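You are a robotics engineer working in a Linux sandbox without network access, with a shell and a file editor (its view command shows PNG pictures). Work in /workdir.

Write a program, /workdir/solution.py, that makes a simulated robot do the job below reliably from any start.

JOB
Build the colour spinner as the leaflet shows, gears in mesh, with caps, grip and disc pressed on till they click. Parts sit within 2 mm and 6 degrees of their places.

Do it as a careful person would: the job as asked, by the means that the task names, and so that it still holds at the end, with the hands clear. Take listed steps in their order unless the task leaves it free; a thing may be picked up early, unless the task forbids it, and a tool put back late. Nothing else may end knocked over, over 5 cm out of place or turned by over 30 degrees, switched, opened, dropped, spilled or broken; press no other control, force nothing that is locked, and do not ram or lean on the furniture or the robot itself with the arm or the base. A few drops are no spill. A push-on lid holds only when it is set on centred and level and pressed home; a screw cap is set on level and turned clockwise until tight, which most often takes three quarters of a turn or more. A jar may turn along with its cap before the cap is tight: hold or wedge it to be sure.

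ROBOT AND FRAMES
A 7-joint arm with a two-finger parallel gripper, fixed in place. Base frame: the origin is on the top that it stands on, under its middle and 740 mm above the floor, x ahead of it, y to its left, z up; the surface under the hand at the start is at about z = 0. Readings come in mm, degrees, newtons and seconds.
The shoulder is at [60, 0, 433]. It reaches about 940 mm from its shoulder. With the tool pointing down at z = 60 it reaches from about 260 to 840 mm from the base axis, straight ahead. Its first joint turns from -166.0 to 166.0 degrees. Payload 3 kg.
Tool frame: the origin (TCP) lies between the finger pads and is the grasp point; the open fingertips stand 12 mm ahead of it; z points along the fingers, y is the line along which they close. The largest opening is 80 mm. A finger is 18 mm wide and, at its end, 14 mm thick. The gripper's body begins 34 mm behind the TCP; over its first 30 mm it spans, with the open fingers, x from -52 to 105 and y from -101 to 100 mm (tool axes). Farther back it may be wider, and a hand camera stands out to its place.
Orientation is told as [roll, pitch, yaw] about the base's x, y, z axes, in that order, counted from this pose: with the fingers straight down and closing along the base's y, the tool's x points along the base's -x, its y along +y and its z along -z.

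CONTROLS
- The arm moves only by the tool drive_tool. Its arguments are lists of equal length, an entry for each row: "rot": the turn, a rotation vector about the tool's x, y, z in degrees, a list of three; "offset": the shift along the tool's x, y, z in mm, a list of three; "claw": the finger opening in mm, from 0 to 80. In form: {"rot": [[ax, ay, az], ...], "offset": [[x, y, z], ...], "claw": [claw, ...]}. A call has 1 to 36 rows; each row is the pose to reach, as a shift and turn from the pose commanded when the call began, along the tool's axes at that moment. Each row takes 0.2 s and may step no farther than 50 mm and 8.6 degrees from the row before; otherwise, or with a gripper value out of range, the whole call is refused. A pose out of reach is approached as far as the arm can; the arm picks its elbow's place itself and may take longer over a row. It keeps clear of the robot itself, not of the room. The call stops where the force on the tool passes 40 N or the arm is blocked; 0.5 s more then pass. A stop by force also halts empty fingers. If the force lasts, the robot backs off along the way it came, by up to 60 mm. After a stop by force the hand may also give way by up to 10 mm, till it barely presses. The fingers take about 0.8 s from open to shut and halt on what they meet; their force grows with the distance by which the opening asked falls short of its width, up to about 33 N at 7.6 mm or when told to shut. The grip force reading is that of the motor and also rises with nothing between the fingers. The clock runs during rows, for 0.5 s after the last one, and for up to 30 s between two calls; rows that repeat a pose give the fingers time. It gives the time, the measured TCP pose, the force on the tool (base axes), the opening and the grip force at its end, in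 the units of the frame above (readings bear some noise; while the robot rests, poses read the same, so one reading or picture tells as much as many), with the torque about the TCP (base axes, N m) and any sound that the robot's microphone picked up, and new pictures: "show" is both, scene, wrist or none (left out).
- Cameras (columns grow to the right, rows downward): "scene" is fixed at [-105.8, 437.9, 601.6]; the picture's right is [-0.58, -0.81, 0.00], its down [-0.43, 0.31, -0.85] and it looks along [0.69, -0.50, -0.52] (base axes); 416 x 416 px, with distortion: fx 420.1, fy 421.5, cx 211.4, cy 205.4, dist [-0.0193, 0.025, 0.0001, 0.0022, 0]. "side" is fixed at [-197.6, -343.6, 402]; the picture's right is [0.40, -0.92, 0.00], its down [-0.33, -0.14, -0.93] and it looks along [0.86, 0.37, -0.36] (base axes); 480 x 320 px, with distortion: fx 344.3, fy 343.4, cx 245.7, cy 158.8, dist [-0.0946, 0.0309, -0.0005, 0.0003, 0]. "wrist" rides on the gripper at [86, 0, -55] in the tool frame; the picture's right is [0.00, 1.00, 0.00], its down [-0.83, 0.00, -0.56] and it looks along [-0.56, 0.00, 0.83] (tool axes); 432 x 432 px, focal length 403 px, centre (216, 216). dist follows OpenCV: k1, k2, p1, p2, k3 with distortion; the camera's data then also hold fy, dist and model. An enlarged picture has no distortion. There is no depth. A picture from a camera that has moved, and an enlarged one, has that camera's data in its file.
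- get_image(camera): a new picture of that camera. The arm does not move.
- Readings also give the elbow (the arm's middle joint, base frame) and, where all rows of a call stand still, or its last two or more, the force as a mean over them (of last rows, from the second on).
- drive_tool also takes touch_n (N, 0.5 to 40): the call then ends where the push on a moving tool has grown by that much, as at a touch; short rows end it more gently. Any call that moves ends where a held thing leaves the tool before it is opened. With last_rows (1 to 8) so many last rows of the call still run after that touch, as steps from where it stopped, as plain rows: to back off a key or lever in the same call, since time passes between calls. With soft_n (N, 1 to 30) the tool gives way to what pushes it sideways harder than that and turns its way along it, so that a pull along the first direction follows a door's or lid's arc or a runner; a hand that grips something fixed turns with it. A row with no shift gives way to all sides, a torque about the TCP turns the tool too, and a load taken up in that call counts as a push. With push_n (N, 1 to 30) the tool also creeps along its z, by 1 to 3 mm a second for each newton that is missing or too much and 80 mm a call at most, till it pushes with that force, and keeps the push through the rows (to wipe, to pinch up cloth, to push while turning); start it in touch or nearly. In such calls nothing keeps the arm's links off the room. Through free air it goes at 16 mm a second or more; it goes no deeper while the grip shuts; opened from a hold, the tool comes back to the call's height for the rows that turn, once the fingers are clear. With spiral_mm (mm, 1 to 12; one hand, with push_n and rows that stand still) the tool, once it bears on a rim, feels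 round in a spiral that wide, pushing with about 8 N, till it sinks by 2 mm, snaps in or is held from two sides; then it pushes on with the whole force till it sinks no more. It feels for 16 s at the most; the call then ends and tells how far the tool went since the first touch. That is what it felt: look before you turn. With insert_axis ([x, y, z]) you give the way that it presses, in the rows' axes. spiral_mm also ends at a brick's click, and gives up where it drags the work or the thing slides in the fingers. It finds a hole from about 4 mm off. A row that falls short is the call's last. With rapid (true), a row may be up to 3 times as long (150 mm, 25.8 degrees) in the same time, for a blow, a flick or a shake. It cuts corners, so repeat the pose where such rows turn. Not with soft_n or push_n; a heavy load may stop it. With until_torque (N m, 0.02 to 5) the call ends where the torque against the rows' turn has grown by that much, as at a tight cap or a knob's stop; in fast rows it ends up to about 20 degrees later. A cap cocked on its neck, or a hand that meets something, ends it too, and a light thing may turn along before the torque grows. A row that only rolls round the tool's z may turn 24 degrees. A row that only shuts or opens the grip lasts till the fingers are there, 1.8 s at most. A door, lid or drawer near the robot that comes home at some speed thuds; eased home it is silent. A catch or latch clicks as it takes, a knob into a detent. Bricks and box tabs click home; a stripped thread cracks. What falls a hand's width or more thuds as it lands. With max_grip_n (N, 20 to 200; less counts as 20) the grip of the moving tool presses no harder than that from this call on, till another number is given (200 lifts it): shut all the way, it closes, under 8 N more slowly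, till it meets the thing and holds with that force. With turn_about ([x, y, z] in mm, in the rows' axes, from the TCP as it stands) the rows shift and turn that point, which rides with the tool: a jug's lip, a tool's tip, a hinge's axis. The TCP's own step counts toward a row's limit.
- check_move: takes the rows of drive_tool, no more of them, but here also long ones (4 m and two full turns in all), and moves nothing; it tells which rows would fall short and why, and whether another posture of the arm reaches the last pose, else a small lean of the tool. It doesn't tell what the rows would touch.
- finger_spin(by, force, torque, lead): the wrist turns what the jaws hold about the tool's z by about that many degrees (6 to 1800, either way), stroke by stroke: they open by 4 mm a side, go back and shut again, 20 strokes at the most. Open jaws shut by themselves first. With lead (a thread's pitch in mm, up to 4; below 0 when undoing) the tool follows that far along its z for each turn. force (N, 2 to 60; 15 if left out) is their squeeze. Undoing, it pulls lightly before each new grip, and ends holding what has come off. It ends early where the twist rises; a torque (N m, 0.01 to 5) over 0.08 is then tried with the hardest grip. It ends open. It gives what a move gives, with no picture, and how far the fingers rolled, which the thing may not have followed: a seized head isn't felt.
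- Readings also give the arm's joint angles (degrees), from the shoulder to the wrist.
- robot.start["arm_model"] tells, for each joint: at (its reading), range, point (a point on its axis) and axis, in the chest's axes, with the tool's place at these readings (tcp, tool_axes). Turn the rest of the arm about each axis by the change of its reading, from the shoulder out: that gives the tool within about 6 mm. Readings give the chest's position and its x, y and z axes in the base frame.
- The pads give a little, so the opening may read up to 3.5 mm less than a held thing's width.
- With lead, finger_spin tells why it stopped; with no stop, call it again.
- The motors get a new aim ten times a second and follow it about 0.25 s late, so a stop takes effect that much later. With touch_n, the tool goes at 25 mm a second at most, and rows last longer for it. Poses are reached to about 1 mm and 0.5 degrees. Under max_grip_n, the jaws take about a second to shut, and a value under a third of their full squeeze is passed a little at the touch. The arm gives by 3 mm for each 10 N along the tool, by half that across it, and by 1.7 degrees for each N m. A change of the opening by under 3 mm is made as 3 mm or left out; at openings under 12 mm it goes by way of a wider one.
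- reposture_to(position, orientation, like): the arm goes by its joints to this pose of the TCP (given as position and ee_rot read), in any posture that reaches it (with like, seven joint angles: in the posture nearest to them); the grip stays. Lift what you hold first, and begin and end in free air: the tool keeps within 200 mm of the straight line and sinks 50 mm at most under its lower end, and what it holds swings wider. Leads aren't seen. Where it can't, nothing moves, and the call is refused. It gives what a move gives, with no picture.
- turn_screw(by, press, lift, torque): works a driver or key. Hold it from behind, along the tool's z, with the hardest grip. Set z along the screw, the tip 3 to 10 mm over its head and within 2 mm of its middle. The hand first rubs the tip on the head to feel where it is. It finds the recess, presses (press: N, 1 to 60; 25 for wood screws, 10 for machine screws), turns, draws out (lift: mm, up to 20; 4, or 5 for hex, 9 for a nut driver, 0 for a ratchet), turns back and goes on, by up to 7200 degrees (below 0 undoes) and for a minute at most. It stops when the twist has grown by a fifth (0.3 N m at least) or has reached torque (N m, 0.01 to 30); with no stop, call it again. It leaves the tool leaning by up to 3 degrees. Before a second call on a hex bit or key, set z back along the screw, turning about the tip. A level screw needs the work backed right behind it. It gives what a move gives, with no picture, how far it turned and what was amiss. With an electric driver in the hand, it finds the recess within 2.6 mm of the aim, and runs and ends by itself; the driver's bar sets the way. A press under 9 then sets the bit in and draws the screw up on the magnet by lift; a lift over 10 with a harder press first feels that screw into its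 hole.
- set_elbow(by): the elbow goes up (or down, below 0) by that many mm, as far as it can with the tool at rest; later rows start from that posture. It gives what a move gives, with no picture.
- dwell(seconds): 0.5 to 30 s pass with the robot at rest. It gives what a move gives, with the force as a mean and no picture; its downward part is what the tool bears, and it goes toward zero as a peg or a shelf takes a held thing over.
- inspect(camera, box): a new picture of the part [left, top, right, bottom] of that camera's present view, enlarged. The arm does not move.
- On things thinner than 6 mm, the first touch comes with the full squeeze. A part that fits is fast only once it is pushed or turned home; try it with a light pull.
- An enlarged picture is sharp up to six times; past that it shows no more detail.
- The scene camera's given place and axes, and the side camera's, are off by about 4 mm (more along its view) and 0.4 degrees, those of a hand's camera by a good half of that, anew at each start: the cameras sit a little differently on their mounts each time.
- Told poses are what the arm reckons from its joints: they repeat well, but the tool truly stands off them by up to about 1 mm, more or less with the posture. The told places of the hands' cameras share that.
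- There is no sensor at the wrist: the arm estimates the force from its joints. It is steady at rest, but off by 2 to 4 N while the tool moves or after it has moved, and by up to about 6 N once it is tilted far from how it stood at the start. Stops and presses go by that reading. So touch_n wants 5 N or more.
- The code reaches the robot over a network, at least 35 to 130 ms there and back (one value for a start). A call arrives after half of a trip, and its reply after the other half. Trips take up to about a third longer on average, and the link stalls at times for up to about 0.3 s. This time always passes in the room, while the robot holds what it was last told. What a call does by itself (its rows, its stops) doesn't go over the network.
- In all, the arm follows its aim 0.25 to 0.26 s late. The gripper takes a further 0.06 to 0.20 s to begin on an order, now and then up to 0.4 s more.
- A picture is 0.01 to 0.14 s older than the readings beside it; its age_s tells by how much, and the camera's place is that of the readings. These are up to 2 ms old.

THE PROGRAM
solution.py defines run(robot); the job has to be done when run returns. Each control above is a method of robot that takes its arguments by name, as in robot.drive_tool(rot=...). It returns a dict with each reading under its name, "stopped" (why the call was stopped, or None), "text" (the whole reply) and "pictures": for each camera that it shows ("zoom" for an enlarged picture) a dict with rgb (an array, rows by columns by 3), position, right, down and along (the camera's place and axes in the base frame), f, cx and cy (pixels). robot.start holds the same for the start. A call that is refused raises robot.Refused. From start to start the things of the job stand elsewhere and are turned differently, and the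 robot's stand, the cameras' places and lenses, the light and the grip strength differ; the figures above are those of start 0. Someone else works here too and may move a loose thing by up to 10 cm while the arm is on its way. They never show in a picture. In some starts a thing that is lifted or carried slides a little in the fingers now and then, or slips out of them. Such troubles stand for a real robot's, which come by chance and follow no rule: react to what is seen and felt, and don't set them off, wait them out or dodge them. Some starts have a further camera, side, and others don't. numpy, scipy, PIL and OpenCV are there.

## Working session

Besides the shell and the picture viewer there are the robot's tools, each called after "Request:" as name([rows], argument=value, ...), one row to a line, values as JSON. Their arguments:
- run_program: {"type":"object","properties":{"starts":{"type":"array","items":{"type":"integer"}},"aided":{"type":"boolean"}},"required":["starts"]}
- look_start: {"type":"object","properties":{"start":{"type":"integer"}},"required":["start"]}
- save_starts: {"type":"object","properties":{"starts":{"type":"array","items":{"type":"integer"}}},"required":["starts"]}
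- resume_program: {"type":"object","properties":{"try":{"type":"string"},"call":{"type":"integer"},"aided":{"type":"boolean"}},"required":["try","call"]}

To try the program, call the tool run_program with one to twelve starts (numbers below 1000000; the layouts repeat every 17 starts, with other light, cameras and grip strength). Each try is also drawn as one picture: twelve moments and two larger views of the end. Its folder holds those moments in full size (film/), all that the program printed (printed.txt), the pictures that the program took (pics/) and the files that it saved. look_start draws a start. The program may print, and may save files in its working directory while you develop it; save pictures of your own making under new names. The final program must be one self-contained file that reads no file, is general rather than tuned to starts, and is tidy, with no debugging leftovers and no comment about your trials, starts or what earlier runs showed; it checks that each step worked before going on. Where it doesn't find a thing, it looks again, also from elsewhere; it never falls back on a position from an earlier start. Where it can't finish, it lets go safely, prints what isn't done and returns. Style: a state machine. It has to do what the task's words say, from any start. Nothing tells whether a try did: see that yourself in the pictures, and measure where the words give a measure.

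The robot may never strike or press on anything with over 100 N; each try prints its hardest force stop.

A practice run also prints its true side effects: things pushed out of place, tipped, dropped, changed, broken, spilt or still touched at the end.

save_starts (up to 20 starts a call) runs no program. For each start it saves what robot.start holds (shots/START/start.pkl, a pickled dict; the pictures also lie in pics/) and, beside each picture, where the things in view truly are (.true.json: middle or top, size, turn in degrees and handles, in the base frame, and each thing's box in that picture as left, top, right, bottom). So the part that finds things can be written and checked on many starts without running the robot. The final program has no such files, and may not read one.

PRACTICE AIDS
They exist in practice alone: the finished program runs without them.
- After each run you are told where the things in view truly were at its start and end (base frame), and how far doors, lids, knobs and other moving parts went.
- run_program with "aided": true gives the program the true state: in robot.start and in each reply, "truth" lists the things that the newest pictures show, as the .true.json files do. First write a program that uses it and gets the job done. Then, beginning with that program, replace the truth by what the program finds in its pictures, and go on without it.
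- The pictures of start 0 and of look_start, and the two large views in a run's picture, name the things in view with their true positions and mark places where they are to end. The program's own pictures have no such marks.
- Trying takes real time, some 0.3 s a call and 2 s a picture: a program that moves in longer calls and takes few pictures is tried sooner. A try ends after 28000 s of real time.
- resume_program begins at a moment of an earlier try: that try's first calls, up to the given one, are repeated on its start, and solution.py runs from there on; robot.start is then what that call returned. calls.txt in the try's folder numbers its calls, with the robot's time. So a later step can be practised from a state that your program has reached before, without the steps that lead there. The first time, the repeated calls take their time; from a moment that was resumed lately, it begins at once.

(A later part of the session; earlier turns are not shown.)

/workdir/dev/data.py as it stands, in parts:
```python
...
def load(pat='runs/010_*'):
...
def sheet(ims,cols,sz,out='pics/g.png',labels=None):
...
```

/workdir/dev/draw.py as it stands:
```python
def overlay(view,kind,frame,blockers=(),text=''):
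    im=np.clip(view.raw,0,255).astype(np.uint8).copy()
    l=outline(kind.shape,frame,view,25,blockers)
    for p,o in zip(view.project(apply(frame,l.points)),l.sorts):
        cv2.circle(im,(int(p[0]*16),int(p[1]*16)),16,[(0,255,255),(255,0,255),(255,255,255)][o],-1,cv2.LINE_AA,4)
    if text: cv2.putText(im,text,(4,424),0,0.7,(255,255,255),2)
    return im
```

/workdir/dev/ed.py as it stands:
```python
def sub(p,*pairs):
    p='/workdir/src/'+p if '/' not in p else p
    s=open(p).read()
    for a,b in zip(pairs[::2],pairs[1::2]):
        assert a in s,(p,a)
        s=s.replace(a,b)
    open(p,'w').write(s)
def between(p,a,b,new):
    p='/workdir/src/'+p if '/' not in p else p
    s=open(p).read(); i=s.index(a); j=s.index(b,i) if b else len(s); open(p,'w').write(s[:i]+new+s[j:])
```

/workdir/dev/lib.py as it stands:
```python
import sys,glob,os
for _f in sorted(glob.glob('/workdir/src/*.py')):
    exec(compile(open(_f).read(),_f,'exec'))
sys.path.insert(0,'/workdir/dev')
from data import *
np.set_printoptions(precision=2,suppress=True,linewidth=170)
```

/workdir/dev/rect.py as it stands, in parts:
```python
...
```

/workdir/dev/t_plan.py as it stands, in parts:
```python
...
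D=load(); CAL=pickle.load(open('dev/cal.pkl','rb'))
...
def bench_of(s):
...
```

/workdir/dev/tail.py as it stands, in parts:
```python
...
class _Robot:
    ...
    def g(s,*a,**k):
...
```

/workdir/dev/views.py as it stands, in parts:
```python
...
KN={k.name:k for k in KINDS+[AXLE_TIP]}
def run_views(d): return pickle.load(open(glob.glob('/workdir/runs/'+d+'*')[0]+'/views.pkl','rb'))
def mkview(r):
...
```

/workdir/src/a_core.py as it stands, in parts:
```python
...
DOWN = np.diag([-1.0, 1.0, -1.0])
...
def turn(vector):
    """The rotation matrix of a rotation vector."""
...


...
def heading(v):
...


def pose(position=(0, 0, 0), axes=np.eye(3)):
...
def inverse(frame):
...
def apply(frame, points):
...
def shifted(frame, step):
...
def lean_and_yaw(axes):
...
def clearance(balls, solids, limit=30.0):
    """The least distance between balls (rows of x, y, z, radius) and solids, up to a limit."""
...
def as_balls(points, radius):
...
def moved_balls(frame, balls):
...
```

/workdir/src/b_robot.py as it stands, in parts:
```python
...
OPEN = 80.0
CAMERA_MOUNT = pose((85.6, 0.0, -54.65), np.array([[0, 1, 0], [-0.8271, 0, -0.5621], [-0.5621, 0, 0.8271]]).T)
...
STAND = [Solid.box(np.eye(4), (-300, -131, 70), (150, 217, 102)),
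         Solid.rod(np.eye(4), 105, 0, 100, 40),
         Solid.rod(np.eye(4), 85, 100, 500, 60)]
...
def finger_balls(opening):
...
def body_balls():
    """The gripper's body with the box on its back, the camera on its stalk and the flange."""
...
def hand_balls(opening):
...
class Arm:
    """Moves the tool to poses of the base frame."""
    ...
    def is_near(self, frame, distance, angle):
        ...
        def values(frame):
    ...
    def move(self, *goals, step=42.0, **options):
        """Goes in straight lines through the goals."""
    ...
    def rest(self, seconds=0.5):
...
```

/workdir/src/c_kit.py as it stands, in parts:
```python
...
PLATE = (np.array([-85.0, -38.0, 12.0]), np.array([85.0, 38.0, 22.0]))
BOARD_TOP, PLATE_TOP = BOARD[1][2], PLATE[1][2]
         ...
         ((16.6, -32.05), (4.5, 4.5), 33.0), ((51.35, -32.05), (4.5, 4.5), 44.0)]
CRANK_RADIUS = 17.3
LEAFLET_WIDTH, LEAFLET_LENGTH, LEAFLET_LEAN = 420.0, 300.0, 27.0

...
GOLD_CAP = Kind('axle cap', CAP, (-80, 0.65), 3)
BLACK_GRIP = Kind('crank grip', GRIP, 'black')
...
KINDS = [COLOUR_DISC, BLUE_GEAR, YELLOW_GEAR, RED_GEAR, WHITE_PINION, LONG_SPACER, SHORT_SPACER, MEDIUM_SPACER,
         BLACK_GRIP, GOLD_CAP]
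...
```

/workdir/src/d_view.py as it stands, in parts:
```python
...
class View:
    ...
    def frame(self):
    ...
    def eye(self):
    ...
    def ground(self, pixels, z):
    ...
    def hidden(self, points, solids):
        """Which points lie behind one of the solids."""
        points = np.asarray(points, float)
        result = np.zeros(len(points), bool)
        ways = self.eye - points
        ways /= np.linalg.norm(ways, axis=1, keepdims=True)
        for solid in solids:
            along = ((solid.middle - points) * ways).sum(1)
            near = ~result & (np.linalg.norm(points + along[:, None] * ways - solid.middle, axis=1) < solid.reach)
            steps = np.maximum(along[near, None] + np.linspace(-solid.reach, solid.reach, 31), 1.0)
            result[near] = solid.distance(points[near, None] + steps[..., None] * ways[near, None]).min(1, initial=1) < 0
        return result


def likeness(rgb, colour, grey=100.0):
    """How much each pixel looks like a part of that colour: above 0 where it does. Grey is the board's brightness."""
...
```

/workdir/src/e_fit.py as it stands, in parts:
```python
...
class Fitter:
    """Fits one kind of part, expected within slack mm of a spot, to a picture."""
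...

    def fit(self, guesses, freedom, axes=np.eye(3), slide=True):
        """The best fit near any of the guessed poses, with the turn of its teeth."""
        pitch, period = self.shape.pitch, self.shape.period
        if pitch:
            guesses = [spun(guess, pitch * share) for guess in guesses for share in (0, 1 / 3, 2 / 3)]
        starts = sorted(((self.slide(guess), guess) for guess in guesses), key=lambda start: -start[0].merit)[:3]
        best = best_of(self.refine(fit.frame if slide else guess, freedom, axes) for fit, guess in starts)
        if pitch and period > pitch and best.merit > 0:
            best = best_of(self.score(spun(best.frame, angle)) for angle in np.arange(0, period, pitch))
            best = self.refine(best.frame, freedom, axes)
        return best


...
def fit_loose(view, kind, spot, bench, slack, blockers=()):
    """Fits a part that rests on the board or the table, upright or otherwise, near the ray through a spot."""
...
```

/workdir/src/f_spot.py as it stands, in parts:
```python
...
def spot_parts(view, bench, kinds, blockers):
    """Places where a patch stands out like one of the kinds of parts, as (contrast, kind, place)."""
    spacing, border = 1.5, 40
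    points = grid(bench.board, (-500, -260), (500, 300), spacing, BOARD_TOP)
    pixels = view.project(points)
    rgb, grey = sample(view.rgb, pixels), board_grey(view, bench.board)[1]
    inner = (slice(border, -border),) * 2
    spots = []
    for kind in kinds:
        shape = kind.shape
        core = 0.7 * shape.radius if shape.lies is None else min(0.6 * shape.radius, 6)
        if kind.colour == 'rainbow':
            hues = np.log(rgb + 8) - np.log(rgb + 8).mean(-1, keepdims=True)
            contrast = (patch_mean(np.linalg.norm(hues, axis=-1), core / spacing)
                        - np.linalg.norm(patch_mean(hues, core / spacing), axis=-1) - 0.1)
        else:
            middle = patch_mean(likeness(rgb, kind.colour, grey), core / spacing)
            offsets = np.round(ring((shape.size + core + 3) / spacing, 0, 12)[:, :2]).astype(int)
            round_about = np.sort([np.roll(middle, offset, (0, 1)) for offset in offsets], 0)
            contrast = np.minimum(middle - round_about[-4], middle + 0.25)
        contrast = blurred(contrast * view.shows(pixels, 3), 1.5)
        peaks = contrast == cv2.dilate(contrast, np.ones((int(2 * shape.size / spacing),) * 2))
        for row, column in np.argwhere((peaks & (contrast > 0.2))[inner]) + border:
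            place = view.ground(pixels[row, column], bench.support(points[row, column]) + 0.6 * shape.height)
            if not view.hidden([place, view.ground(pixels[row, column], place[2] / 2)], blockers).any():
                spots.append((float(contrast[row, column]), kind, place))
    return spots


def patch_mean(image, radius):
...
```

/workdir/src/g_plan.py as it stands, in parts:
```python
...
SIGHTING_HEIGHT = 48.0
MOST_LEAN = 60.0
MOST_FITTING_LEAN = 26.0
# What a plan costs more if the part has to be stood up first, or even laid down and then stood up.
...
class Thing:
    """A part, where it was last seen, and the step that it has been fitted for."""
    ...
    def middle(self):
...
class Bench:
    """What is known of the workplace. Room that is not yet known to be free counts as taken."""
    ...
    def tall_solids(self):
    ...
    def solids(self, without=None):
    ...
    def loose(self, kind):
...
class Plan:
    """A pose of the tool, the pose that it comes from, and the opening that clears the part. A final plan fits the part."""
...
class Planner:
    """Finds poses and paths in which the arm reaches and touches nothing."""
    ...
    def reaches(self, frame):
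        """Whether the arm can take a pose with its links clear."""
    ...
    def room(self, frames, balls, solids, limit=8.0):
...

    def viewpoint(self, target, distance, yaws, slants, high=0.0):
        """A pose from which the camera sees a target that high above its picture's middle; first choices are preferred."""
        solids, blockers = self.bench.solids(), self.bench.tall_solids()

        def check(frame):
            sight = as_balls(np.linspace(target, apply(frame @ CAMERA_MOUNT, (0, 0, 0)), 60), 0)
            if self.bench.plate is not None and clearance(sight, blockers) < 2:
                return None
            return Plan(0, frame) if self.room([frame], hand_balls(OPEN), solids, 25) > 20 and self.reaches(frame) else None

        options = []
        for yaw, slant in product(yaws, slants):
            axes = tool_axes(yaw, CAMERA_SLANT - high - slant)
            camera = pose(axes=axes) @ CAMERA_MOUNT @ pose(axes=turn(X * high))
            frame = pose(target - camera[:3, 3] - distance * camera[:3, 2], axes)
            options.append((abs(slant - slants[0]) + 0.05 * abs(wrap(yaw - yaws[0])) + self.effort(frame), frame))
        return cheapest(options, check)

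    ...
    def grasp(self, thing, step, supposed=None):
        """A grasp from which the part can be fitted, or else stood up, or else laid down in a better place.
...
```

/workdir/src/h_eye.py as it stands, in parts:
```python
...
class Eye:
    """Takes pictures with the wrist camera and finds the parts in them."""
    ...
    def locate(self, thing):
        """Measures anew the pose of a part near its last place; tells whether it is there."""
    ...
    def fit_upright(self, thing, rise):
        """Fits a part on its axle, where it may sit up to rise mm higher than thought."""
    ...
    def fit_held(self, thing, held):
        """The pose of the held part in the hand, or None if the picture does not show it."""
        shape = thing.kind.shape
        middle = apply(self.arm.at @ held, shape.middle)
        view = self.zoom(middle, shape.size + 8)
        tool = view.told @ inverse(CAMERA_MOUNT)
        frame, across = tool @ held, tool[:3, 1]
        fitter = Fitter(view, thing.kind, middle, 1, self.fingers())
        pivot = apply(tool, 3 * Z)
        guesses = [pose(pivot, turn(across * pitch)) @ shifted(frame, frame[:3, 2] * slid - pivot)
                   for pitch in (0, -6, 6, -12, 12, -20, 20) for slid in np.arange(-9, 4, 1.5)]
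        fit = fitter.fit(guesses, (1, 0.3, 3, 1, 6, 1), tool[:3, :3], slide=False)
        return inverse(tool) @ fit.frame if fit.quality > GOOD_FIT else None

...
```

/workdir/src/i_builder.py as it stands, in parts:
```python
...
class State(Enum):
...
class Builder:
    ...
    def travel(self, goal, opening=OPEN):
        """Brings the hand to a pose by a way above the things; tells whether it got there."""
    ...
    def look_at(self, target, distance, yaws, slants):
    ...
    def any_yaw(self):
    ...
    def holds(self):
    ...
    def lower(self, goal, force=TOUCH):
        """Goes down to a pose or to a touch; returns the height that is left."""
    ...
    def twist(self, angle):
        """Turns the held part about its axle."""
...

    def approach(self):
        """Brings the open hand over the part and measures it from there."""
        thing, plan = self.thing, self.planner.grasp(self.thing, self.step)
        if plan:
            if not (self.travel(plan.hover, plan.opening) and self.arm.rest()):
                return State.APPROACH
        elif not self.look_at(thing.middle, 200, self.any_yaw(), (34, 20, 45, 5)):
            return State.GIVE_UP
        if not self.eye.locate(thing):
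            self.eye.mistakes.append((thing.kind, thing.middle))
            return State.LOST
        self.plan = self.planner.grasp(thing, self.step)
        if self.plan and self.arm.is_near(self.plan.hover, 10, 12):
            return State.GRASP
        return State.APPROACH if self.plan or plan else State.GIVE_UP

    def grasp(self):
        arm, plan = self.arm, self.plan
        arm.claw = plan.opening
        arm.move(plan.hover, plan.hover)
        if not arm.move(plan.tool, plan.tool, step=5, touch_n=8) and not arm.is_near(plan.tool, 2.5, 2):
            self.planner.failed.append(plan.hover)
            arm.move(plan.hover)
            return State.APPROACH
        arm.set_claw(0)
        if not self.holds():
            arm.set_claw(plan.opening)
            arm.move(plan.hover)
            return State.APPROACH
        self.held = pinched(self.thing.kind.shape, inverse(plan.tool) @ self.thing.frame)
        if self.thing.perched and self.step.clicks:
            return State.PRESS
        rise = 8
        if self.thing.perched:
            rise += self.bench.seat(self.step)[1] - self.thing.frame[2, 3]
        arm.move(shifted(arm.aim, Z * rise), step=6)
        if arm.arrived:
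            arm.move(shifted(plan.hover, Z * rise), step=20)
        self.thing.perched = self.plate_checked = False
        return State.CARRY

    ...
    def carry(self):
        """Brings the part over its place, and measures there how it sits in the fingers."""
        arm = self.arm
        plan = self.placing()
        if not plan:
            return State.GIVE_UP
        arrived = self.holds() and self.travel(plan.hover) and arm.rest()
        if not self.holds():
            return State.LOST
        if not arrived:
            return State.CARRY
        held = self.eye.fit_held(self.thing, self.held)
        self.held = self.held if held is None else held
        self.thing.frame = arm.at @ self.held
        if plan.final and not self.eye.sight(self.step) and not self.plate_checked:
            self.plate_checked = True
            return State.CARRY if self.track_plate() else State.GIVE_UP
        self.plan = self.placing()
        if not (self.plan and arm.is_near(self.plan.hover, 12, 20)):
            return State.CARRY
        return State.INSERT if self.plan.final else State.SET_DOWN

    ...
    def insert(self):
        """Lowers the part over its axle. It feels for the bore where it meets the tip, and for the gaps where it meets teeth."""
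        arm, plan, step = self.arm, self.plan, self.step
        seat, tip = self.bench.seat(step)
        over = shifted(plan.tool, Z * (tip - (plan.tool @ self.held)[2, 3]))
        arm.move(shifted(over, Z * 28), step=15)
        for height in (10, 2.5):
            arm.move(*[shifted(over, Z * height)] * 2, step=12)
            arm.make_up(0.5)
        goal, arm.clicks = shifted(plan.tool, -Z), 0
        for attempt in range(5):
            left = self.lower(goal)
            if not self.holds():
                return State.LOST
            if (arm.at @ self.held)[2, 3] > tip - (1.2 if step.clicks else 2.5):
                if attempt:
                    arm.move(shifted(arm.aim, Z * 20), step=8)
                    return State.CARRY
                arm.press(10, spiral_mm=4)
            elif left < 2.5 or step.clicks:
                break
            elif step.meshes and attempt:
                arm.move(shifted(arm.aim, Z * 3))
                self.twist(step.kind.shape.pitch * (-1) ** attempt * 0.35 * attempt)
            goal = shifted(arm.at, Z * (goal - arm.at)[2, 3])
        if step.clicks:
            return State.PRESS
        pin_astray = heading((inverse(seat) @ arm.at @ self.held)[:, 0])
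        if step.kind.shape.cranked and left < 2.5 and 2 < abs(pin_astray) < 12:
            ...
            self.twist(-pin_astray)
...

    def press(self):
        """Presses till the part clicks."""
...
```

View /workdir/pics/g.png

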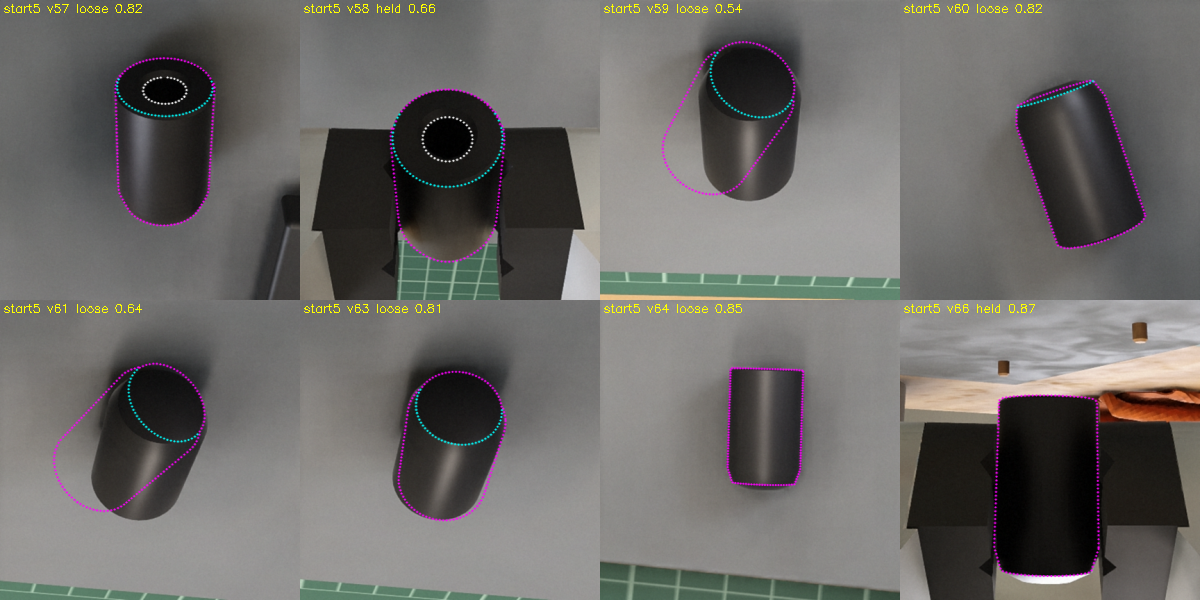

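```bash
cd /workdir; cat > /tmp/e.py <<'EOF'
import sys; sys.path.insert(0,'dev')
from ed import *
sub('d_view.py',"""        ways /= np.linalg.norm(ways, axis=1, keepdims=True)
""","""        lengths = np.linalg.norm(ways, axis=1, keepdims=True)
        ways /= lengths
""","steps = np.maximum(along[near, None] + np.linspace(-solid.reach, solid.reach, 31), 1.0)",
"""first, last = (np.clip(along[near] + side * solid.reach, 1.0, lengths[near, 0]) for side in (-1, 1))
            steps = np.linspace(first, last, 31).T""")
sub('e_fit.py',"axes=np.eye(3), slide=True):","axes=np.eye(3), slide=True, any_spin=True):","if pitch and period > pitch and","if any_spin and pitch and period > pitch and")
sub('h_eye.py',"tool[:3, :3], slide=False)","tool[:3, :3], slide=False, any_spin=False)")
sub('f_spot.py',"""    inner = (slice""","""    on_plate = np.any([(np.abs(apply(inverse(bench.plate), view.ground(pixels, z))[..., :2]) < PLATE[1][:2] + 4).all(-1)
                       for z in (BOARD_TOP, PLATE_TOP)], axis=0)
    inner = (slice""","middle = patch_mean(likeness(rgb, kind.colour, grey), core / spacing)",
"middle = patch_mean(likeness(rgb, kind.colour, grey) - np.float32(PLATE_DARKNESS) * (on_plate & (kind is BLACK_GRIP)), core / spacing)")
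sub('c_kit.py',"CRANK_RADIUS = 17.3\n","PLATE_DARKNESS = 0.55\nCRANK_RADIUS = 17.3\n")
between('i_builder.py',"        goal, arm.clicks = shifted","        if step.clicks:\n            return State.PRESS",'''        goal, arm.clicks, last, remedies = shifted(plan.tool, -Z), 0, np.inf, 0
        while remedies < 5:
            left = self.lower(goal)
            if not self.holds():
                return State.LOST
            on_tip = (arm.at @ self.held)[2, 3] > tip - (1.2 if step.clicks else 3)
            if not on_tip and (left < 2.5 or step.clicks):
                break
            if last - left < 1:
                remedies += 1
                if on_tip and remedies > 1:
                    arm.move(shifted(arm.aim, Z * 20), step=8)
                    return State.CARRY
                if on_tip:
                    arm.press(10, spiral_mm=4)
                elif step.meshes:
                    arm.move(shifted(arm.aim, Z * 3))
                    self.twist(step.kind.shape.pitch * (-1) ** remedies * 0.3 * remedies)
            goal, last = shifted(arm.at, Z * (goal - arm.at)[2, 3]), left
''')
sub('i_builder.py',"arm.is_near(self.plan.hover, 12, 20)","arm.is_near(self.plan.hover, 12 if self.plan.final else 35, 20)")
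EOF
python3 /tmp/e.py; cat > dev/refit.py <<'EOF'
exec(open('/workdir/dev/views.py').read().split("if __name__")[0])
class A: pass
def mkeye(D,r):
    b=Bench(); b.plate=r['plate']; b.board=D['views'][0]['plate']; b.leaflet=D['leaflet']; b.things=[Thing(KN[k],f) for k,f in r['things']]
    e=Eye.__new__(Eye); e.arm=A(); e.arm.at=r['at']; e.arm.opening=r['opening']; e.bench=b; v=mkview(r); e.zoom=lambda *a:v; e.camera=v.camera
    return e,v
def refit(D,r):
    e,v=mkeye(D,r); k=KN[r['kind']]
    near=min([t for t in e.bench.things if t.kind is k],key=lambda t:np.linalg.norm(t.middle-r.get('spot',apply(r['frame'],k.shape.middle))),default=None)
    if r['tag']=='loose': return v,e.fit_loose(k,r['spot'],r['slack'],near if r['slack']==8 else None)
    if r['tag']=='upright': near.frame=r['guess']; return v,e.fit_upright(near,r['rise'])
    if r['tag']=='held':
        q=[]; f0=Fitter.fit
        Fitter.fit=lambda *a,**kk:(q.append(f0(*a,**kk)),q[-1])[1]
        e.fit_held(near,r['guess']); Fitter.fit=f0; return v,q[-1]
if __name__=='__main__' and len(sys.argv)>1 and ':' in sys.argv[1]:
    ims=[];lab=[]
    for s in sys.argv[1:]:
        d,ns=s.split(':'); D=run_views(d)
        for n in ns.split(','):
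            r=D['views'][int(n)]; v,f=refit(D,r); k=KN[r['kind']]
            ims.append(overlay(v,k,f.frame)); lab.append('%s v%s %.2f>%.2f'%(d[4:],n,r['q'],f.quality)); print(lab[-1],apply(f.frame,k.shape.middle),f.frame[:3,2])
    sheet(ims,4,300,labels=lab)
EOF
python3 dev/refit.py 015_start5:59,61,63 015_start1:58,15 015_start7:61 015_start2:44 015_start6:38; python3 -c "
import pickle;s=pickle.load(open('shots/0/start.pkl','rb'));print(s['arm_model']['range'])"; cat dev/t_plan.py
```

```text
start5 v59 0.54>0.82 [356.32   0.    20.74] [ 0.07 -1.   -0.  ]
start5 v61 0.64>0.80 [356.39   0.33  20.72] [ 0.07 -1.   -0.  ]
start5 v63 0.81>0.80 [356.51   0.13  20.7 ] [ 0.07 -1.   -0.  ]
start1 v58 0.00>0.77 [ 480.78 -514.76   19.82] [-0.96 -0.27 -0.01]
start1 v15 0.39>0.39 [ 381.69 -316.21   86.84] [-0.23 -0.17  0.96]
start7 v61 0.00>0.78 [248.42 242.35  20.06] [ 0.86 -0.51  0.  ]
start2 v44 0.00>0.00 [141.04 226.87  19.03] [0. 0. 1.]
start6 v38 0.64>0.63 [429.96 -51.7  138.74] [-0.02  0.02  1.  ]
[[-164.0, 164.0], [-99.0, 99.0], [-164.0, 164.0], [6.0, 174.0], [-164.0, 164.0], [-33.0, 179.0], [-209.0, 119.0]]
exec(open('dev/lib.py').read())
import time,json
D=load(); CAL=pickle.load(open('dev/cal.pkl','rb'))
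class R: start=pickle.load(open('shots/0/start.pkl','rb'))
def bench_of(s):
    d=D[s]; cam=Camera(); cam.seat,cam.gains,P=CAL[s]; b=Bench(); b.plate=P
    b.leaflet=find_leaflet([View(e['pic'],cam) for e in d['log'] if e['name']=='survey'],P)[1]
    for e in d['log']:
        if e['name']!='part': continue
        t=e['truth']; v=View(e['pic'],cam); C=np.array(t['centre'],float)
        if t['name']=='double gear':
            c=sample(v.rgb,v.project(C)[None,None]+[[[40,-40]]])[0,0]; kind=BLUE_GEAR if c[2]>c[0] else YELLOW_GEAR
        else: kind=[k for k in KINDS if k.name==t['name']][0]
        b.things.append(Thing(kind,fit_loose(v,kind,C,P,5).frame))
    return b
def desc(T):
    l,y=lean_and_yaw(T[:3,:3]); return 'yaw%4.0f pitch%3.0f roll%3.0f'%(y,np.degrees(np.arcsin(T[2,0])),np.degrees(np.arcsin(T[2,1])))
if __name__=='__main__':
  for s in map(int,sys.argv[1:]):
    b=bench_of(s); arm=Arm(R); pl=Planner(arm,b); print('--',s)
    for st in STEPS:
        th=b.loose(st.kind)[0]
        for n in range(4):
            t0=time.time(); g=pl.grasp(th,st); t1=time.time()
            if g is None: print(st,'NO GRASP',th.middle,'%.1fs'%(t1-t0)); break
            r=pl.route(g.hover,hand_balls(round(g.opening)),b.solids()); arm.aim=g.hover
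            held=inverse(g.tool)@th.frame; m=apply(held,th.kind.shape.middle); a=held[:3,2]*(1,0,1); held=centred(th.kind.shape,m*(1,0,1),turn(swing(held[:3,2],a))@held[:3,:3])
            p=pl.fitting(th,held,st) or pl.setting_down(th,held,st); t2=time.time()
            if lean_of(g.tool)>1 or not r or not p or not p.final or t2-t0>3 or p.cost>10: print('%-14s'%th.kind.name,desc(g.tool),'op%3.0f'%g.opening,held[:3,3],'|',(desc(p.tool)+(' FIT %.0f c%.0f'%((p.tool@held-b.seat(st)[0])[2,3],p.cost) if p.final else ' down t%.0f'%angle_between((p.tool@held)[:3,2],Z))) if p else 'NO PLACE','' if r else 'NO ROUTE','%.1f %.1fs'%(t1-t0,t2-t1))
            if not p: break
            if pl.route(p.hover,hand_balls(20),b.solids(th)) is None: print('  NO ROUTE 2')
            arm.aim=p.hover; F=p.tool@held
            if p.final: th.frame=F; break
            sh=th.kind.shape
            th.frame=pose((*F[:2,3],b.plate[2,3]+12)) if F[2,2]>.7 else centred(sh,np.r_[apply(F,sh.middle)[:2],b.plate[2,3]+12+sh.lies[1]],turn(Z*heading(F[:3,2]))@turn(Y*sh.lies[0]))
        if not (g and p and p.final): th.frame=b.seat(st)[0]
        th.step=st
```

```bash
cd /workdir; grep -B3 "v44 loose" runs/015_start2/log.txt | cut -c1-160; python3 dev/views.py 015_start2:44,45,47,11; ls runs/015_start2/pics | wc -l
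```

```text
> APPROACH #283 t347 cpu57 axle cap on axle C
   plan grasp [141.  226.6  28.7] y85 p25 r0 c54 1.4s
   #284 set_e {'by': 150} t350 [348.0, 333.7, 141.9] F [-1.0, -1.1, -2.7] op 79.5 out of reach, approached as far as the arm can: row 1
   v44 loose axle cap q0.00 [ 236.1 -118.7   12. ] tilt0.0 spin135.3 truth-fit [-2.  -0.9 -0. ] 0.3s
654
```

View /workdir/pics/g.png

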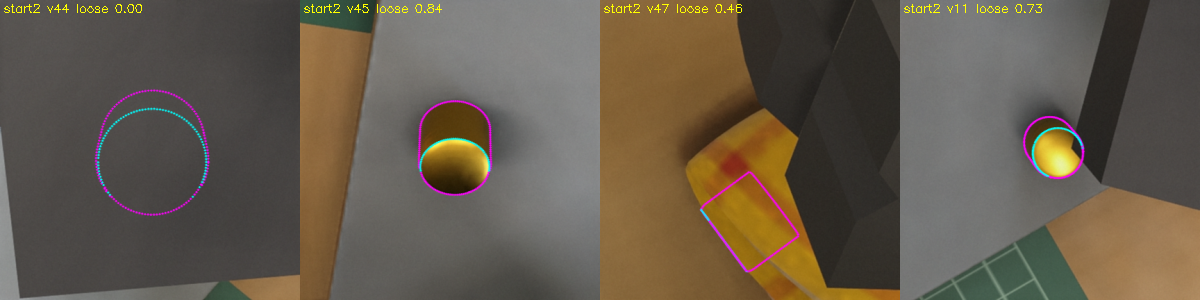

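```bash
cd /workdir; cat > /tmp/e.py <<'EOF'
import sys; sys.path.insert(0,'dev')
from ed import *
sub('g_plan.py','''        solids, blockers = self.bench.solids(), self.bench.tall_solids()

        def check(frame):
            sight = as_balls(np.linspace(target, apply(frame @ CAMERA_MOUNT, (0, 0, 0)), 60), 0)
            if self.bench.plate is not None and clearance(sight, blockers) < 2:
                return None
            return Plan(0, frame) if self.room([frame], hand_balls(OPEN), solids, 25) > 20 and self.reaches(frame) else None
''','''        solids = self.bench.solids()

        def check(frame):
            sight = self.sight_room(frame, target)
            if sight > 2 and self.room([frame], hand_balls(OPEN), solids, 25) > 20 and self.reaches(frame):
                return Plan(2 * (SIGHT_ROOM - sight), frame)
            return None
''','''    def viewpoint(self''','''    def sight_room(self, frame, target):
        """How far the line of sight from a pose to a target keeps off the stand and the leaflet."""
        line = as_balls(np.linspace(target, (frame @ CAMERA_MOUNT)[:3, 3], 60), 0)
        return SIGHT_ROOM if self.bench.plate is None else clearance(line, self.bench.tall_solids(), SIGHT_ROOM)

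    def viewpoint(self''',"MOST_LEAN = 60.0\n","SIGHT_ROOM = 14.0\nMOST_LEAN = 60.0\n")
between('i_builder.py',"    def approach(self):","    def grasp(self):",'''    def approach(self):
        """Brings the open hand over the part. The part is measured from there, or first from elsewhere if it is out of sight."""
        thing, plan = self.thing, self.planner.grasp(self.thing, self.step)
        in_sight = plan and self.planner.sight_room(plan.hover, thing.middle) > 7
        if in_sight:
            if not (self.travel(plan.hover, plan.opening) and self.arm.rest()):
                return State.APPROACH
        elif not self.look_at(thing.middle, 190, self.any_yaw(), (34, 20, 45, 5)):
            return State.GIVE_UP
        if not self.eye.locate(thing):
            self.eye.mistakes.append((thing.kind, thing.middle))
            return State.LOST
        self.plan = self.planner.grasp(thing, self.step)
        if not self.plan:
            return State.APPROACH if in_sight else State.GIVE_UP
        there = self.arm.is_near(self.plan.hover, 10, 12) if in_sight else self.travel(self.plan.hover, self.plan.opening)
        return State.GRASP if there else State.APPROACH

''')
sub('dev/t_plan.py',"b.plate=P\n","b.plate=b.board=P\n","fit_loose(v,kind,C,P,5)","fit_loose(v,kind,C,b,5)")
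EOF
python3 /tmp/e.py; cat > /tmp/t.py <<'EOF'
exec(open('dev/t_plan.py').read().split("if __name__")[0])
B={}
for s in D:
    b=bench_of(s); B[s]=dict(plate=b.plate,leaflet=b.leaflet,things=[(t.kind.name,t.frame) for t in b.things])
pickle.dump(B,open('dev/benches.pkl','wb'))
for s,k in ((21,'axle cap'),(33,'crank grip')):
    b=B[s]; print(s,b['plate'][:3,3],heading(b['plate'][:3,0]),'leaflet',b['leaflet'][:3,3],heading(b['leaflet'][:3,0]))
    for n,f in b['things']:
        if n==k: print(f[:3,3],f[:3,2],'plate',(inverse(b['plate'])@f)[:3,3],'leaf',(inverse(b['leaflet'])@f)[:3,3],(inverse(b['leaflet'])@f)[:3,2])
EOF
python3 /tmp/t.py; python3 - <<'EOF'
import cv2,numpy as np
ims=[cv2.resize(cv2.imread(p),(500,500),interpolation=cv2.INTER_CUBIC) for p in ['/workdir/shots/4/pics/000_scene.png','/workdir/shots/16/pics/000_scene.png']]
cv2.imwrite('/workdir/pics/g.png',np.hstack(ims))
EOF
ls shots/4 shots/4/pics
```

```text
21 [389.42 307.35   0.76] -135.3208465840661 leaflet [535.75 178.21   0.76] -138.3208465840661
[491.37 566.69  12.71] [-0.  0.  1.] plate [-254.84 -112.72   11.95] leaf [-225.17 -319.65   11.95] [ 0. -0.  1.]
[512.3  400.5   12.72] [-0.  0.  1.] plate [-152.88   20.16   11.96] leaf [-130.3  -181.62   11.96] [ 0. -0.  1.]
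[105.91 226.8    7.77] [-0.71  0.71 -0.  ] plate [ 258.22 -142.07    7.01] leaf [ 288.73 -322.12    7.01] [ 0.06 -1.   -0.  ]
33 [392.24 307.91   0.55] -135.1448088802665 leaflet [479.75 125.04   0.55] -139.1448088802665
[541.52 346.78   8.08] [-0.82 -0.57 -0.  ] plate [-133.23   77.73    7.53] leaf [-191.78 -127.32    7.53] [ 0.99 -0.11 -0.  ]
shots/4:
pics
start.pkl

shots/4/pics:
000_scene.json
000_scene.png
000_scene.true.json
000_side.json
000_side.png
000_side.true.json
000_wrist.json
000_wrist.png
000_wrist.true.json
```

View /workdir/pics/g.png

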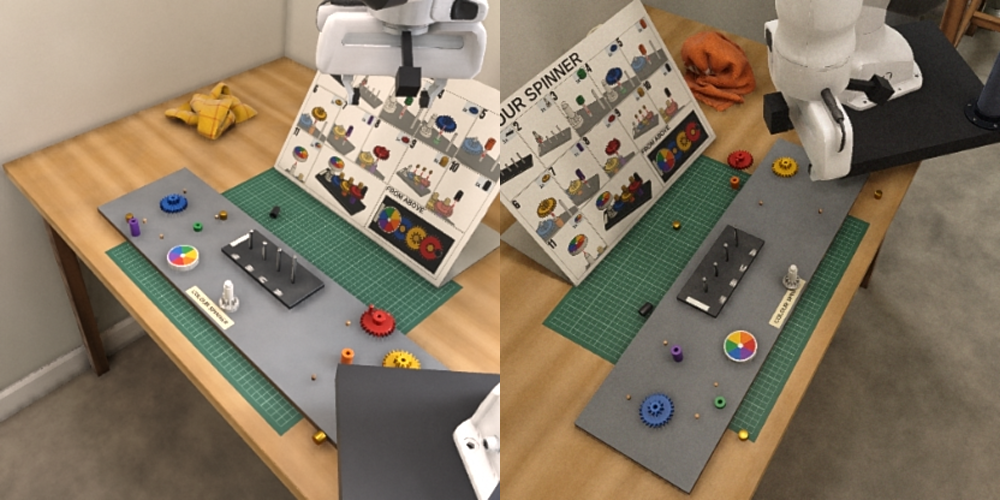

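```bash
cd /workdir; cat dev/t_stand.py | head -40; python3 - <<'EOF'
import json,numpy as np
for s in range(17):
    T={}
    for c in ('scene','side','wrist'):
        try: J=json.load(open(f'/workdir/shots/{s}/pics/000_{c}.true.json'))
        except: continue
        for t in (J if isinstance(J,list) else J['things']): T[(t['name'],tuple(t.get('centre',t.get('middle'))))]=t
    P=[t for t in T.values() if t['name']=='gear plate']
    if not P: print(s,'no plate'); continue
    if s==0: print(P[0])
    P=P[0]; a=np.radians(P.get('turn',P.get('yaw',P.get('turned',0)))); R=np.array([[np.cos(a),np.sin(a)],[-np.sin(a),np.cos(a)]])
    print(s,P['centre'][:2],' '.join('%s(%d,%d,%d)'%(t['name'].split()[-1][:3],*(R@(np.array(t['centre'][:2])-P['centre'][:2])),t['centre'][2]) for t in T.values() if t['name'] in('axle cap','crank grip','tall pinion','crank gear')))
EOF
```

```text
import sys; sys.path.insert(0,'dev')
from data import *
from rect import *
D=load()
ims=[];lab=[]
for s in D:
    e=[e for e in D[s]['log'] if e['name']=='survey'][2]
    ims.append(rect(e['pic'],np.array([0,0,102.]),np.array([0,1.,0]),np.array([1.,0,0]),(-200,280),(0,260),1.0,40)[...,::-1]); lab.append(s)
sheet(ims,3,480,labels=lab)
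im=cv2.imread('pics/g.png'); cv2.imwrite('pics/g.png',np.vstack([im[i*480:i*480+260] for i in range(3)]))
ims=[]
for s in D:
    t=[t for t in D[s]['truth'] if t['name']=='gear plate'][0]; a=np.radians(t['yaw']); U=np.array([np.cos(a),np.sin(a),0]); V=np.array([np.sin(a),-np.cos(a),0])
    L=[rect(e['pic'],np.array(t['centre'][:2]+[17.]),U,V,r,(-70,150),1.1,1000) for e,r in zip([e for e in D[s]['log'] if e['name']=='survey'],((-340,-100),(-100,100),(100,340)))]
    ims.append(np.hstack(L))
cv2.imwrite('pics/h.png',np.vstack([np.hstack(ims[i:i+2]) for i in range(0,8,2)]))
{'name': 'gear plate', 'centre': [495.0, -60.0, 46.0], 'size': [170.0, 76.0, 67.0], 'yaw': -180.0, 'tilt': 0, 'foot_top_z': [12.0, 79.0], 'box': [0, 62, 25, 152]}
0 [495.0, -60.0] pin(30,99,26) gea(160,9,25) cap(-178,-166,7) cap(5,-125,19) cap(280,68,7) gri(55,-119,20)
1 [308.0, -393.0] pin(-145,118,11) gea(161,9,25) cap(-217,-171,7) cap(6,126,7) cap(275,-137,19) gri(-106,77,8)
2 [392.0, 308.0] pin(-121,22,38) gea(234,85,19) cap(-231,-170,7) cap(-45,-123,19) cap(236,-120,19) gri(108,-11,19)
3 [343.0, -357.0] pin(18,-111,38) gea(241,93,13) cap(-280,-168,7) cap(105,116,7) cap(292,-178,7) gri(107,11,20)
4 [390.0, 308.0] pin(16,-101,38) gea(188,43,25) cap(-255,-111,19) cap(-152,21,19) cap(258,-149,7) gri(-109,108,8)
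5 [495.0, -60.0] pin(-151,82,26) gea(169,52,25) cap(-165,-100,19) cap(-58,-115,19) cap(283,-125,19) gri(110,-51,20)
6 [495.0, -60.0] pin(-136,40,38) gea(207,101,13) cap(-162,-170,7) cap(114,-66,19) cap(246,-62,19) gri(28,-118,20)
7 [428.0, 272.0] pin(-153,96,26) gea(168,53,25) cap(-194,-47,19) cap(102,91,7) cap(261,-63,19) gri(147,-108,20)
8 [495.0, -60.0] pin(-129,2,38) gea(194,96,13) cap(-279,-113,19) cap(50,-97,19) cap(266,75,7) gri(-138,90,8)
9 [392.0, 308.0] pin(-135,48,38) gea(207,105,13) cap(-269,-170,7) cap(-48,-121,19) cap(287,60,19) gri(115,-114,20)
10 [495.0, -110.0] pin(-132,125,11) gea(242,95,13) cap(-207,-55,19) cap(-158,0,19) cap(250,-166,7) gri(5,-123,20)
11 [343.0, -357.0] pin(101,-87,38) gea(189,67,22) cap(-289,-147,7) cap(130,-12,19) cap(285,-72,19) gri(50,-94,19)
12 [495.0, -60.0] pin(-124,88,26) gea(224,100,13) cap(-203,-170,7) cap(113,16,19) cap(264,-134,19) gri(1,-106,20)
13 [495.0, -60.0] pin(-139,82,26) gea(162,-33,25) cap(-220,-68,19) cap(127,22,19) cap(265,-69,19) gri(131,78,7)
14 [308.0, -393.0] pin(-167,125,11) gea(205,106,13) cap(-210,-167,7) cap(138,-32,19) cap(249,-58,19) gri(33,-127,20)
15 [308.0, -393.0] pin(-124,8,38) gea(203,90,13) cap(-239,-74,19) cap(56,-93,19) cap(285,-104,19) gri(107,72,12)
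16 [392.0, 308.0] pin(34,-115,38) gea(245,102,13) cap(-224,-166,7) cap(47,125,7) cap(289,-172,7) gri(-121,76,8)
```

```bash
cd /workdir; python3 dev/t_stand.py; cat dev/rect.py
```

```text
import numpy as np, cv2, pickle
def proj(p,X):
    v=np.asarray(X)-p['position']; z=v@p['along']
    return np.stack([p['cx']+p['f']*(v@p['right'])/z,p['cy']+p['f']*(v@p['down'])/z],-1)
def rect(p,O,U,V,ur,vr,k,grid=10):
    u,v=np.meshgrid(np.arange(ur[0],ur[1],1/k),np.arange(vr[0],vr[1],1/k))
    uv=proj(p,O+u[...,None]*U+v[...,None]*V).astype(np.float32)
    im=cv2.remap(p['rgb'][...,::-1].copy(),uv[...,0]-.5,uv[...,1]-.5,cv2.INTER_CUBIC)
    o=im.copy()
    for a in range(int(np.ceil(ur[0]/grid))*grid,int(ur[1]),grid):
        cv2.line(o,(int((a-ur[0])*k),0),(int((a-ur[0])*k),9999),(0,255,255),1); cv2.putText(o,str(a),(int((a-ur[0])*k)+1,10),0,.33,(0,0,255))
    for a in range(int(np.ceil(vr[0]/grid))*grid,int(vr[1]),grid):
        cv2.line(o,(0,int((a-vr[0])*k)),(9999,int((a-vr[0])*k)),(0,255,255),1); cv2.putText(o,str(a),(1,int((a-vr[0])*k)-1),0,.33,(0,0,255))
    return cv2.addWeighted(im,.4,o,.6,0)
```

View /workdir/pics/g.png

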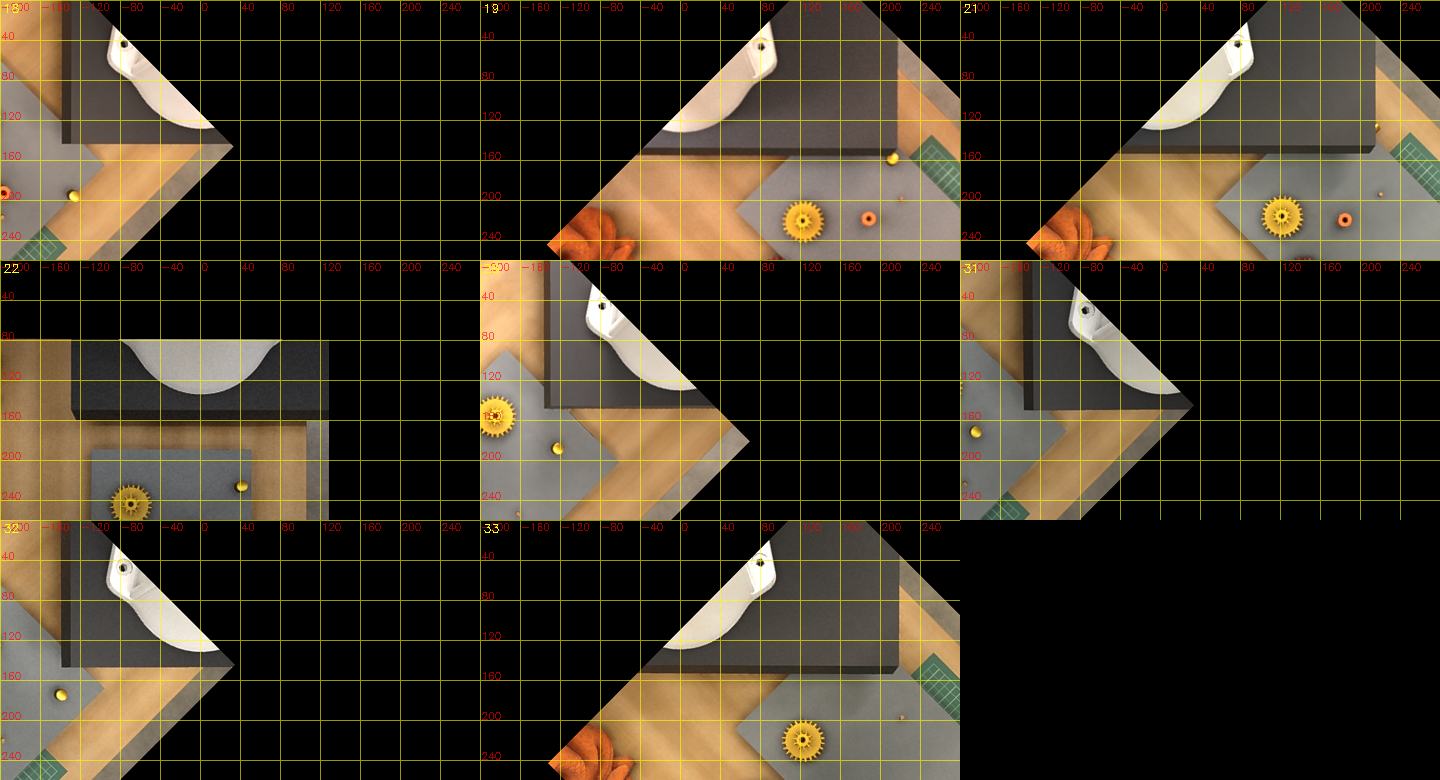

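```bash
cd /workdir; cat > dev/bench.py <<'EOF'
exec(open('/workdir/dev/lib.py').read())
import pickle,time
KN={k.name:k for k in KINDS}
BENCHES=pickle.load(open('/workdir/dev/benches.pkl','rb'))
class R: start=pickle.load(open('/workdir/shots/0/start.pkl','rb'))
def bench_of(s):
    d=BENCHES[s]; b=Bench(); b.plate=b.board=d['plate']; b.leaflet=d['leaflet']; b.things=[Thing(KN[k],f.copy()) for k,f in d['things']]; return b
def desc(T): return '%s y%.0f p%.0f r%.0f'%(T[:3,3].round(1),lean_and_yaw(T[:3,:3])[1],np.degrees(np.arcsin(np.clip(T[2,0],-1,1))),np.degrees(np.arcsin(np.clip(T[2,1],-1,1))))
EOF
cat > /tmp/t.py <<'EOF'
exec(open('dev/bench.py').read())
b=bench_of(21); th=min(b.loose(GOLD_CAP),key=lambda t:t.middle[0]); th.frame=shifted(th.frame,(b.plate@[258.5,-148.7,7,1])[:3]-th.middle); print(th.middle)
arm=Arm(R); pl=Planner(arm,b); S=b.solids(th); ax=heading(th.frame[:3,2]); res=[]
for skew,flip,pitch,roll in product((0,-10,10,-20,20,-30,30),(0,180),range(-80,81,10),(0,-10,10,-20,20,-30,30)):
    axes=turn(Z*(ax+skew+flip))@turn(Y*pitch)@turn(X*roll)@DOWN
    T=pose(th.middle-6*axes[:,2],axes); body=pl.room([T],body_balls(),S,30)
    if body<0: continue
    best=(-9,)
    for x,z in product(range(-8,9,2),range(-10,1,2)):
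        T=pose(th.middle+axes@(x,0,z),axes); f=pl.room([T],finger_balls(24),S,30)
        if f>1:
            bb=pl.room([T],body_balls(),S,30)
            if bb>best[0]: best=(bb,f,x,z,T)
    if best[0]>2: res.append((round(best[0],1),round(best[1],1),skew,flip,pitch,roll,best[2],best[3],pl.reaches(best[4]),pl.reaches(best[4]@pose(-Z*55))))
for r in sorted(res,reverse=True)[:22]: print(*r)
print(len(res),sum(r[-1] and r[-2] for r in res))
EOF
python3 /tmp/t.py
```

```text
[101.05 231.32   7.76]
0 0
```

```bash
cd /workdir; cat > /tmp/t.py <<'EOF'
exec(open('dev/bench.py').read())
b=bench_of(21); th=min(b.loose(GOLD_CAP),key=lambda t:t.middle[0]); th.frame=shifted(th.frame,(b.plate@[258.5,-148.7,7,1])[:3]-th.middle)
arm=Arm(R); pl=Planner(arm,b); S=b.solids(th); ax=heading(th.frame[:3,2]); print(ax)
for yaw in (135,125,115,105,95):
  for pitch in (30,40,50,60,70):
    L=[]
    for roll in (-20,-10,0,10):
        axes=turn(Z*yaw)@turn(Y*pitch)@turn(X*roll)@DOWN
        T=pose(th.middle-9*axes[:,2],axes); B=moved_balls(T,body_balls())
        L.append('%5.1f/%5.1f/%5.1f %d'%(clearance(B,STAND[:1],40),clearance(B,S[:2],40),pl.room([T],finger_balls(22),S,30),pl.reaches(T)))
    print(yaw,pitch,' | '.join(L))
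EOF
python3 /tmp/t.py
```

```text
134.99774144954253
135 30 -19.0/ -1.3/ -6.2 1 | -18.8/ 15.5/ -2.7 1 | -18.2/ 26.5/  0.3 1 | -17.6/ 15.8/ -2.7 1
135 40 -18.8/ -4.5/ -6.1 1 | -18.8/ 10.4/ -2.9 1 | -17.2/ 13.5/  0.4 1 | -18.7/ 10.7/ -2.9 1
135 50 -18.2/ -7.4/ -6.0 1 | -18.9/ -1.8/ -3.3 1 | -18.5/  0.2/ -0.5 1 | -12.2/ -1.8/ -3.3 1
135 60 -10.2/-16.9/ -5.5 1 | -14.7/-14.6/ -3.5 1 |  -9.9/-13.0/ -1.3 1 |  -3.1/-14.6/ -3.5 1
135 70   1.9/-27.6/ -4.7 1 |  -1.7/-26.8/ -3.3 1 |   0.4/-25.7/ -1.8 1 |   8.4/-26.8/ -3.3 1
125 30 -19.0/ -1.3/ -6.2 1 | -18.8/ 15.5/ -2.7 1 | -18.1/ 26.5/ -2.7 1 | -17.6/ 12.6/ -5.1 1
125 40 -18.8/ -4.5/ -6.1 1 | -18.5/ 10.4/ -2.9 1 | -17.2/ 13.5/ -2.5 1 | -13.0/ 10.7/ -5.1 1
125 50 -15.7/ -7.4/ -6.0 1 | -16.8/ -1.8/ -3.3 1 |  -8.3/  0.2/ -1.8 1 |  -4.5/ -1.8/ -4.5 1
125 60  -5.6/-16.9/ -5.5 1 |  -6.3/-14.6/ -3.5 1 |   1.2/-13.0/ -1.3 1 |   6.2/-14.6/ -3.8 1
125 70   5.0/-27.6/ -4.7 1 |   5.3/-26.8/ -3.3 1 |  12.9/-25.7/ -1.8 1 |  18.4/-26.8/ -3.3 1
115 30 -18.6/ -1.3/ -6.2 1 | -17.8/ 15.5/ -2.7 1 | -16.4/ 21.9/ -4.8 1 | -10.1/  3.8/ -6.0 1
115 40 -17.9/ -4.5/ -6.1 1 | -12.8/ 10.4/ -2.9 1 |  -6.8/ 13.5/ -4.4 1 |  -2.2/ -1.1/ -6.0 1
115 50 -10.3/ -7.4/ -6.0 1 |  -2.9/ -1.8/ -3.3 1 |   1.8/  0.2/ -3.5 1 |   7.2/ -1.8/ -6.0 1
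115 60  -1.3/-16.9/ -5.5 1 |   7.1/-14.6/ -3.5 1 |  13.1/-13.0/ -3.2 1 |  17.3/-14.6/ -5.5 1
115 70  11.7/-27.6/ -4.7 1 |  18.4/-26.8/ -3.3 1 |  23.4/-25.7/ -3.1 1 |  27.9/-26.8/ -5.4 1
105 30 -12.1/ -1.3/ -6.2 1 |  -7.9/ 15.5/ -3.2 1 |  -2.8/ 19.7/ -5.5 1 |  -0.1/  3.8/ -6.0 1
105 40  -2.8/ -4.5/ -6.1 1 |   1.6/ 10.4/ -3.0 1 |   6.3/ 12.7/ -5.9 1 |   6.5/ -1.3/ -6.0 1
105 50   4.7/ -7.4/ -6.0 1 |   9.9/ -1.8/ -3.3 1 |  13.2/  0.2/ -5.2 1 |  13.2/ -6.7/ -6.0 1
105 60  11.6/-16.9/ -5.5 1 |  17.1/-14.6/ -3.5 1 |  20.7/-13.0/ -5.5 1 |  23.4/-14.6/ -5.8 1
105 70  21.8/-27.6/ -4.7 1 |  28.1/-26.8/ -3.3 1 |  32.9/-25.7/ -6.0 1 |  36.9/-26.8/ -6.0 1
95 30  -4.2/ -1.3/ -6.2 1 |  -0.1/ 15.5/ -4.9 1 |   2.6/ 19.7/ -5.6 1 |  -0.1/  3.8/ -6.0 1
95 40   1.3/ -4.5/ -6.1 1 |   5.5/ 10.4/ -5.3 1 |   8.5/ 12.7/ -5.9 1 |   6.3/ -1.3/ -6.0 1
95 50   6.6/ -7.4/ -6.0 1 |  10.7/ -1.8/ -5.4 1 |  14.0/  0.2/ -5.5 1 |  12.1/ -6.7/ -6.0 1
95 60  14.5/-16.9/ -5.5 1 |  18.7/-14.6/ -5.6 1 |  22.0/-13.0/ -5.5 1 |  20.9/-14.6/ -6.0 1
95 70  26.5/-27.6/ -4.7 1 |  31.9/-26.8/ -5.4 1 |  35.8/-25.7/ -6.0 1 |  35.5/-26.8/ -6.6 1
```

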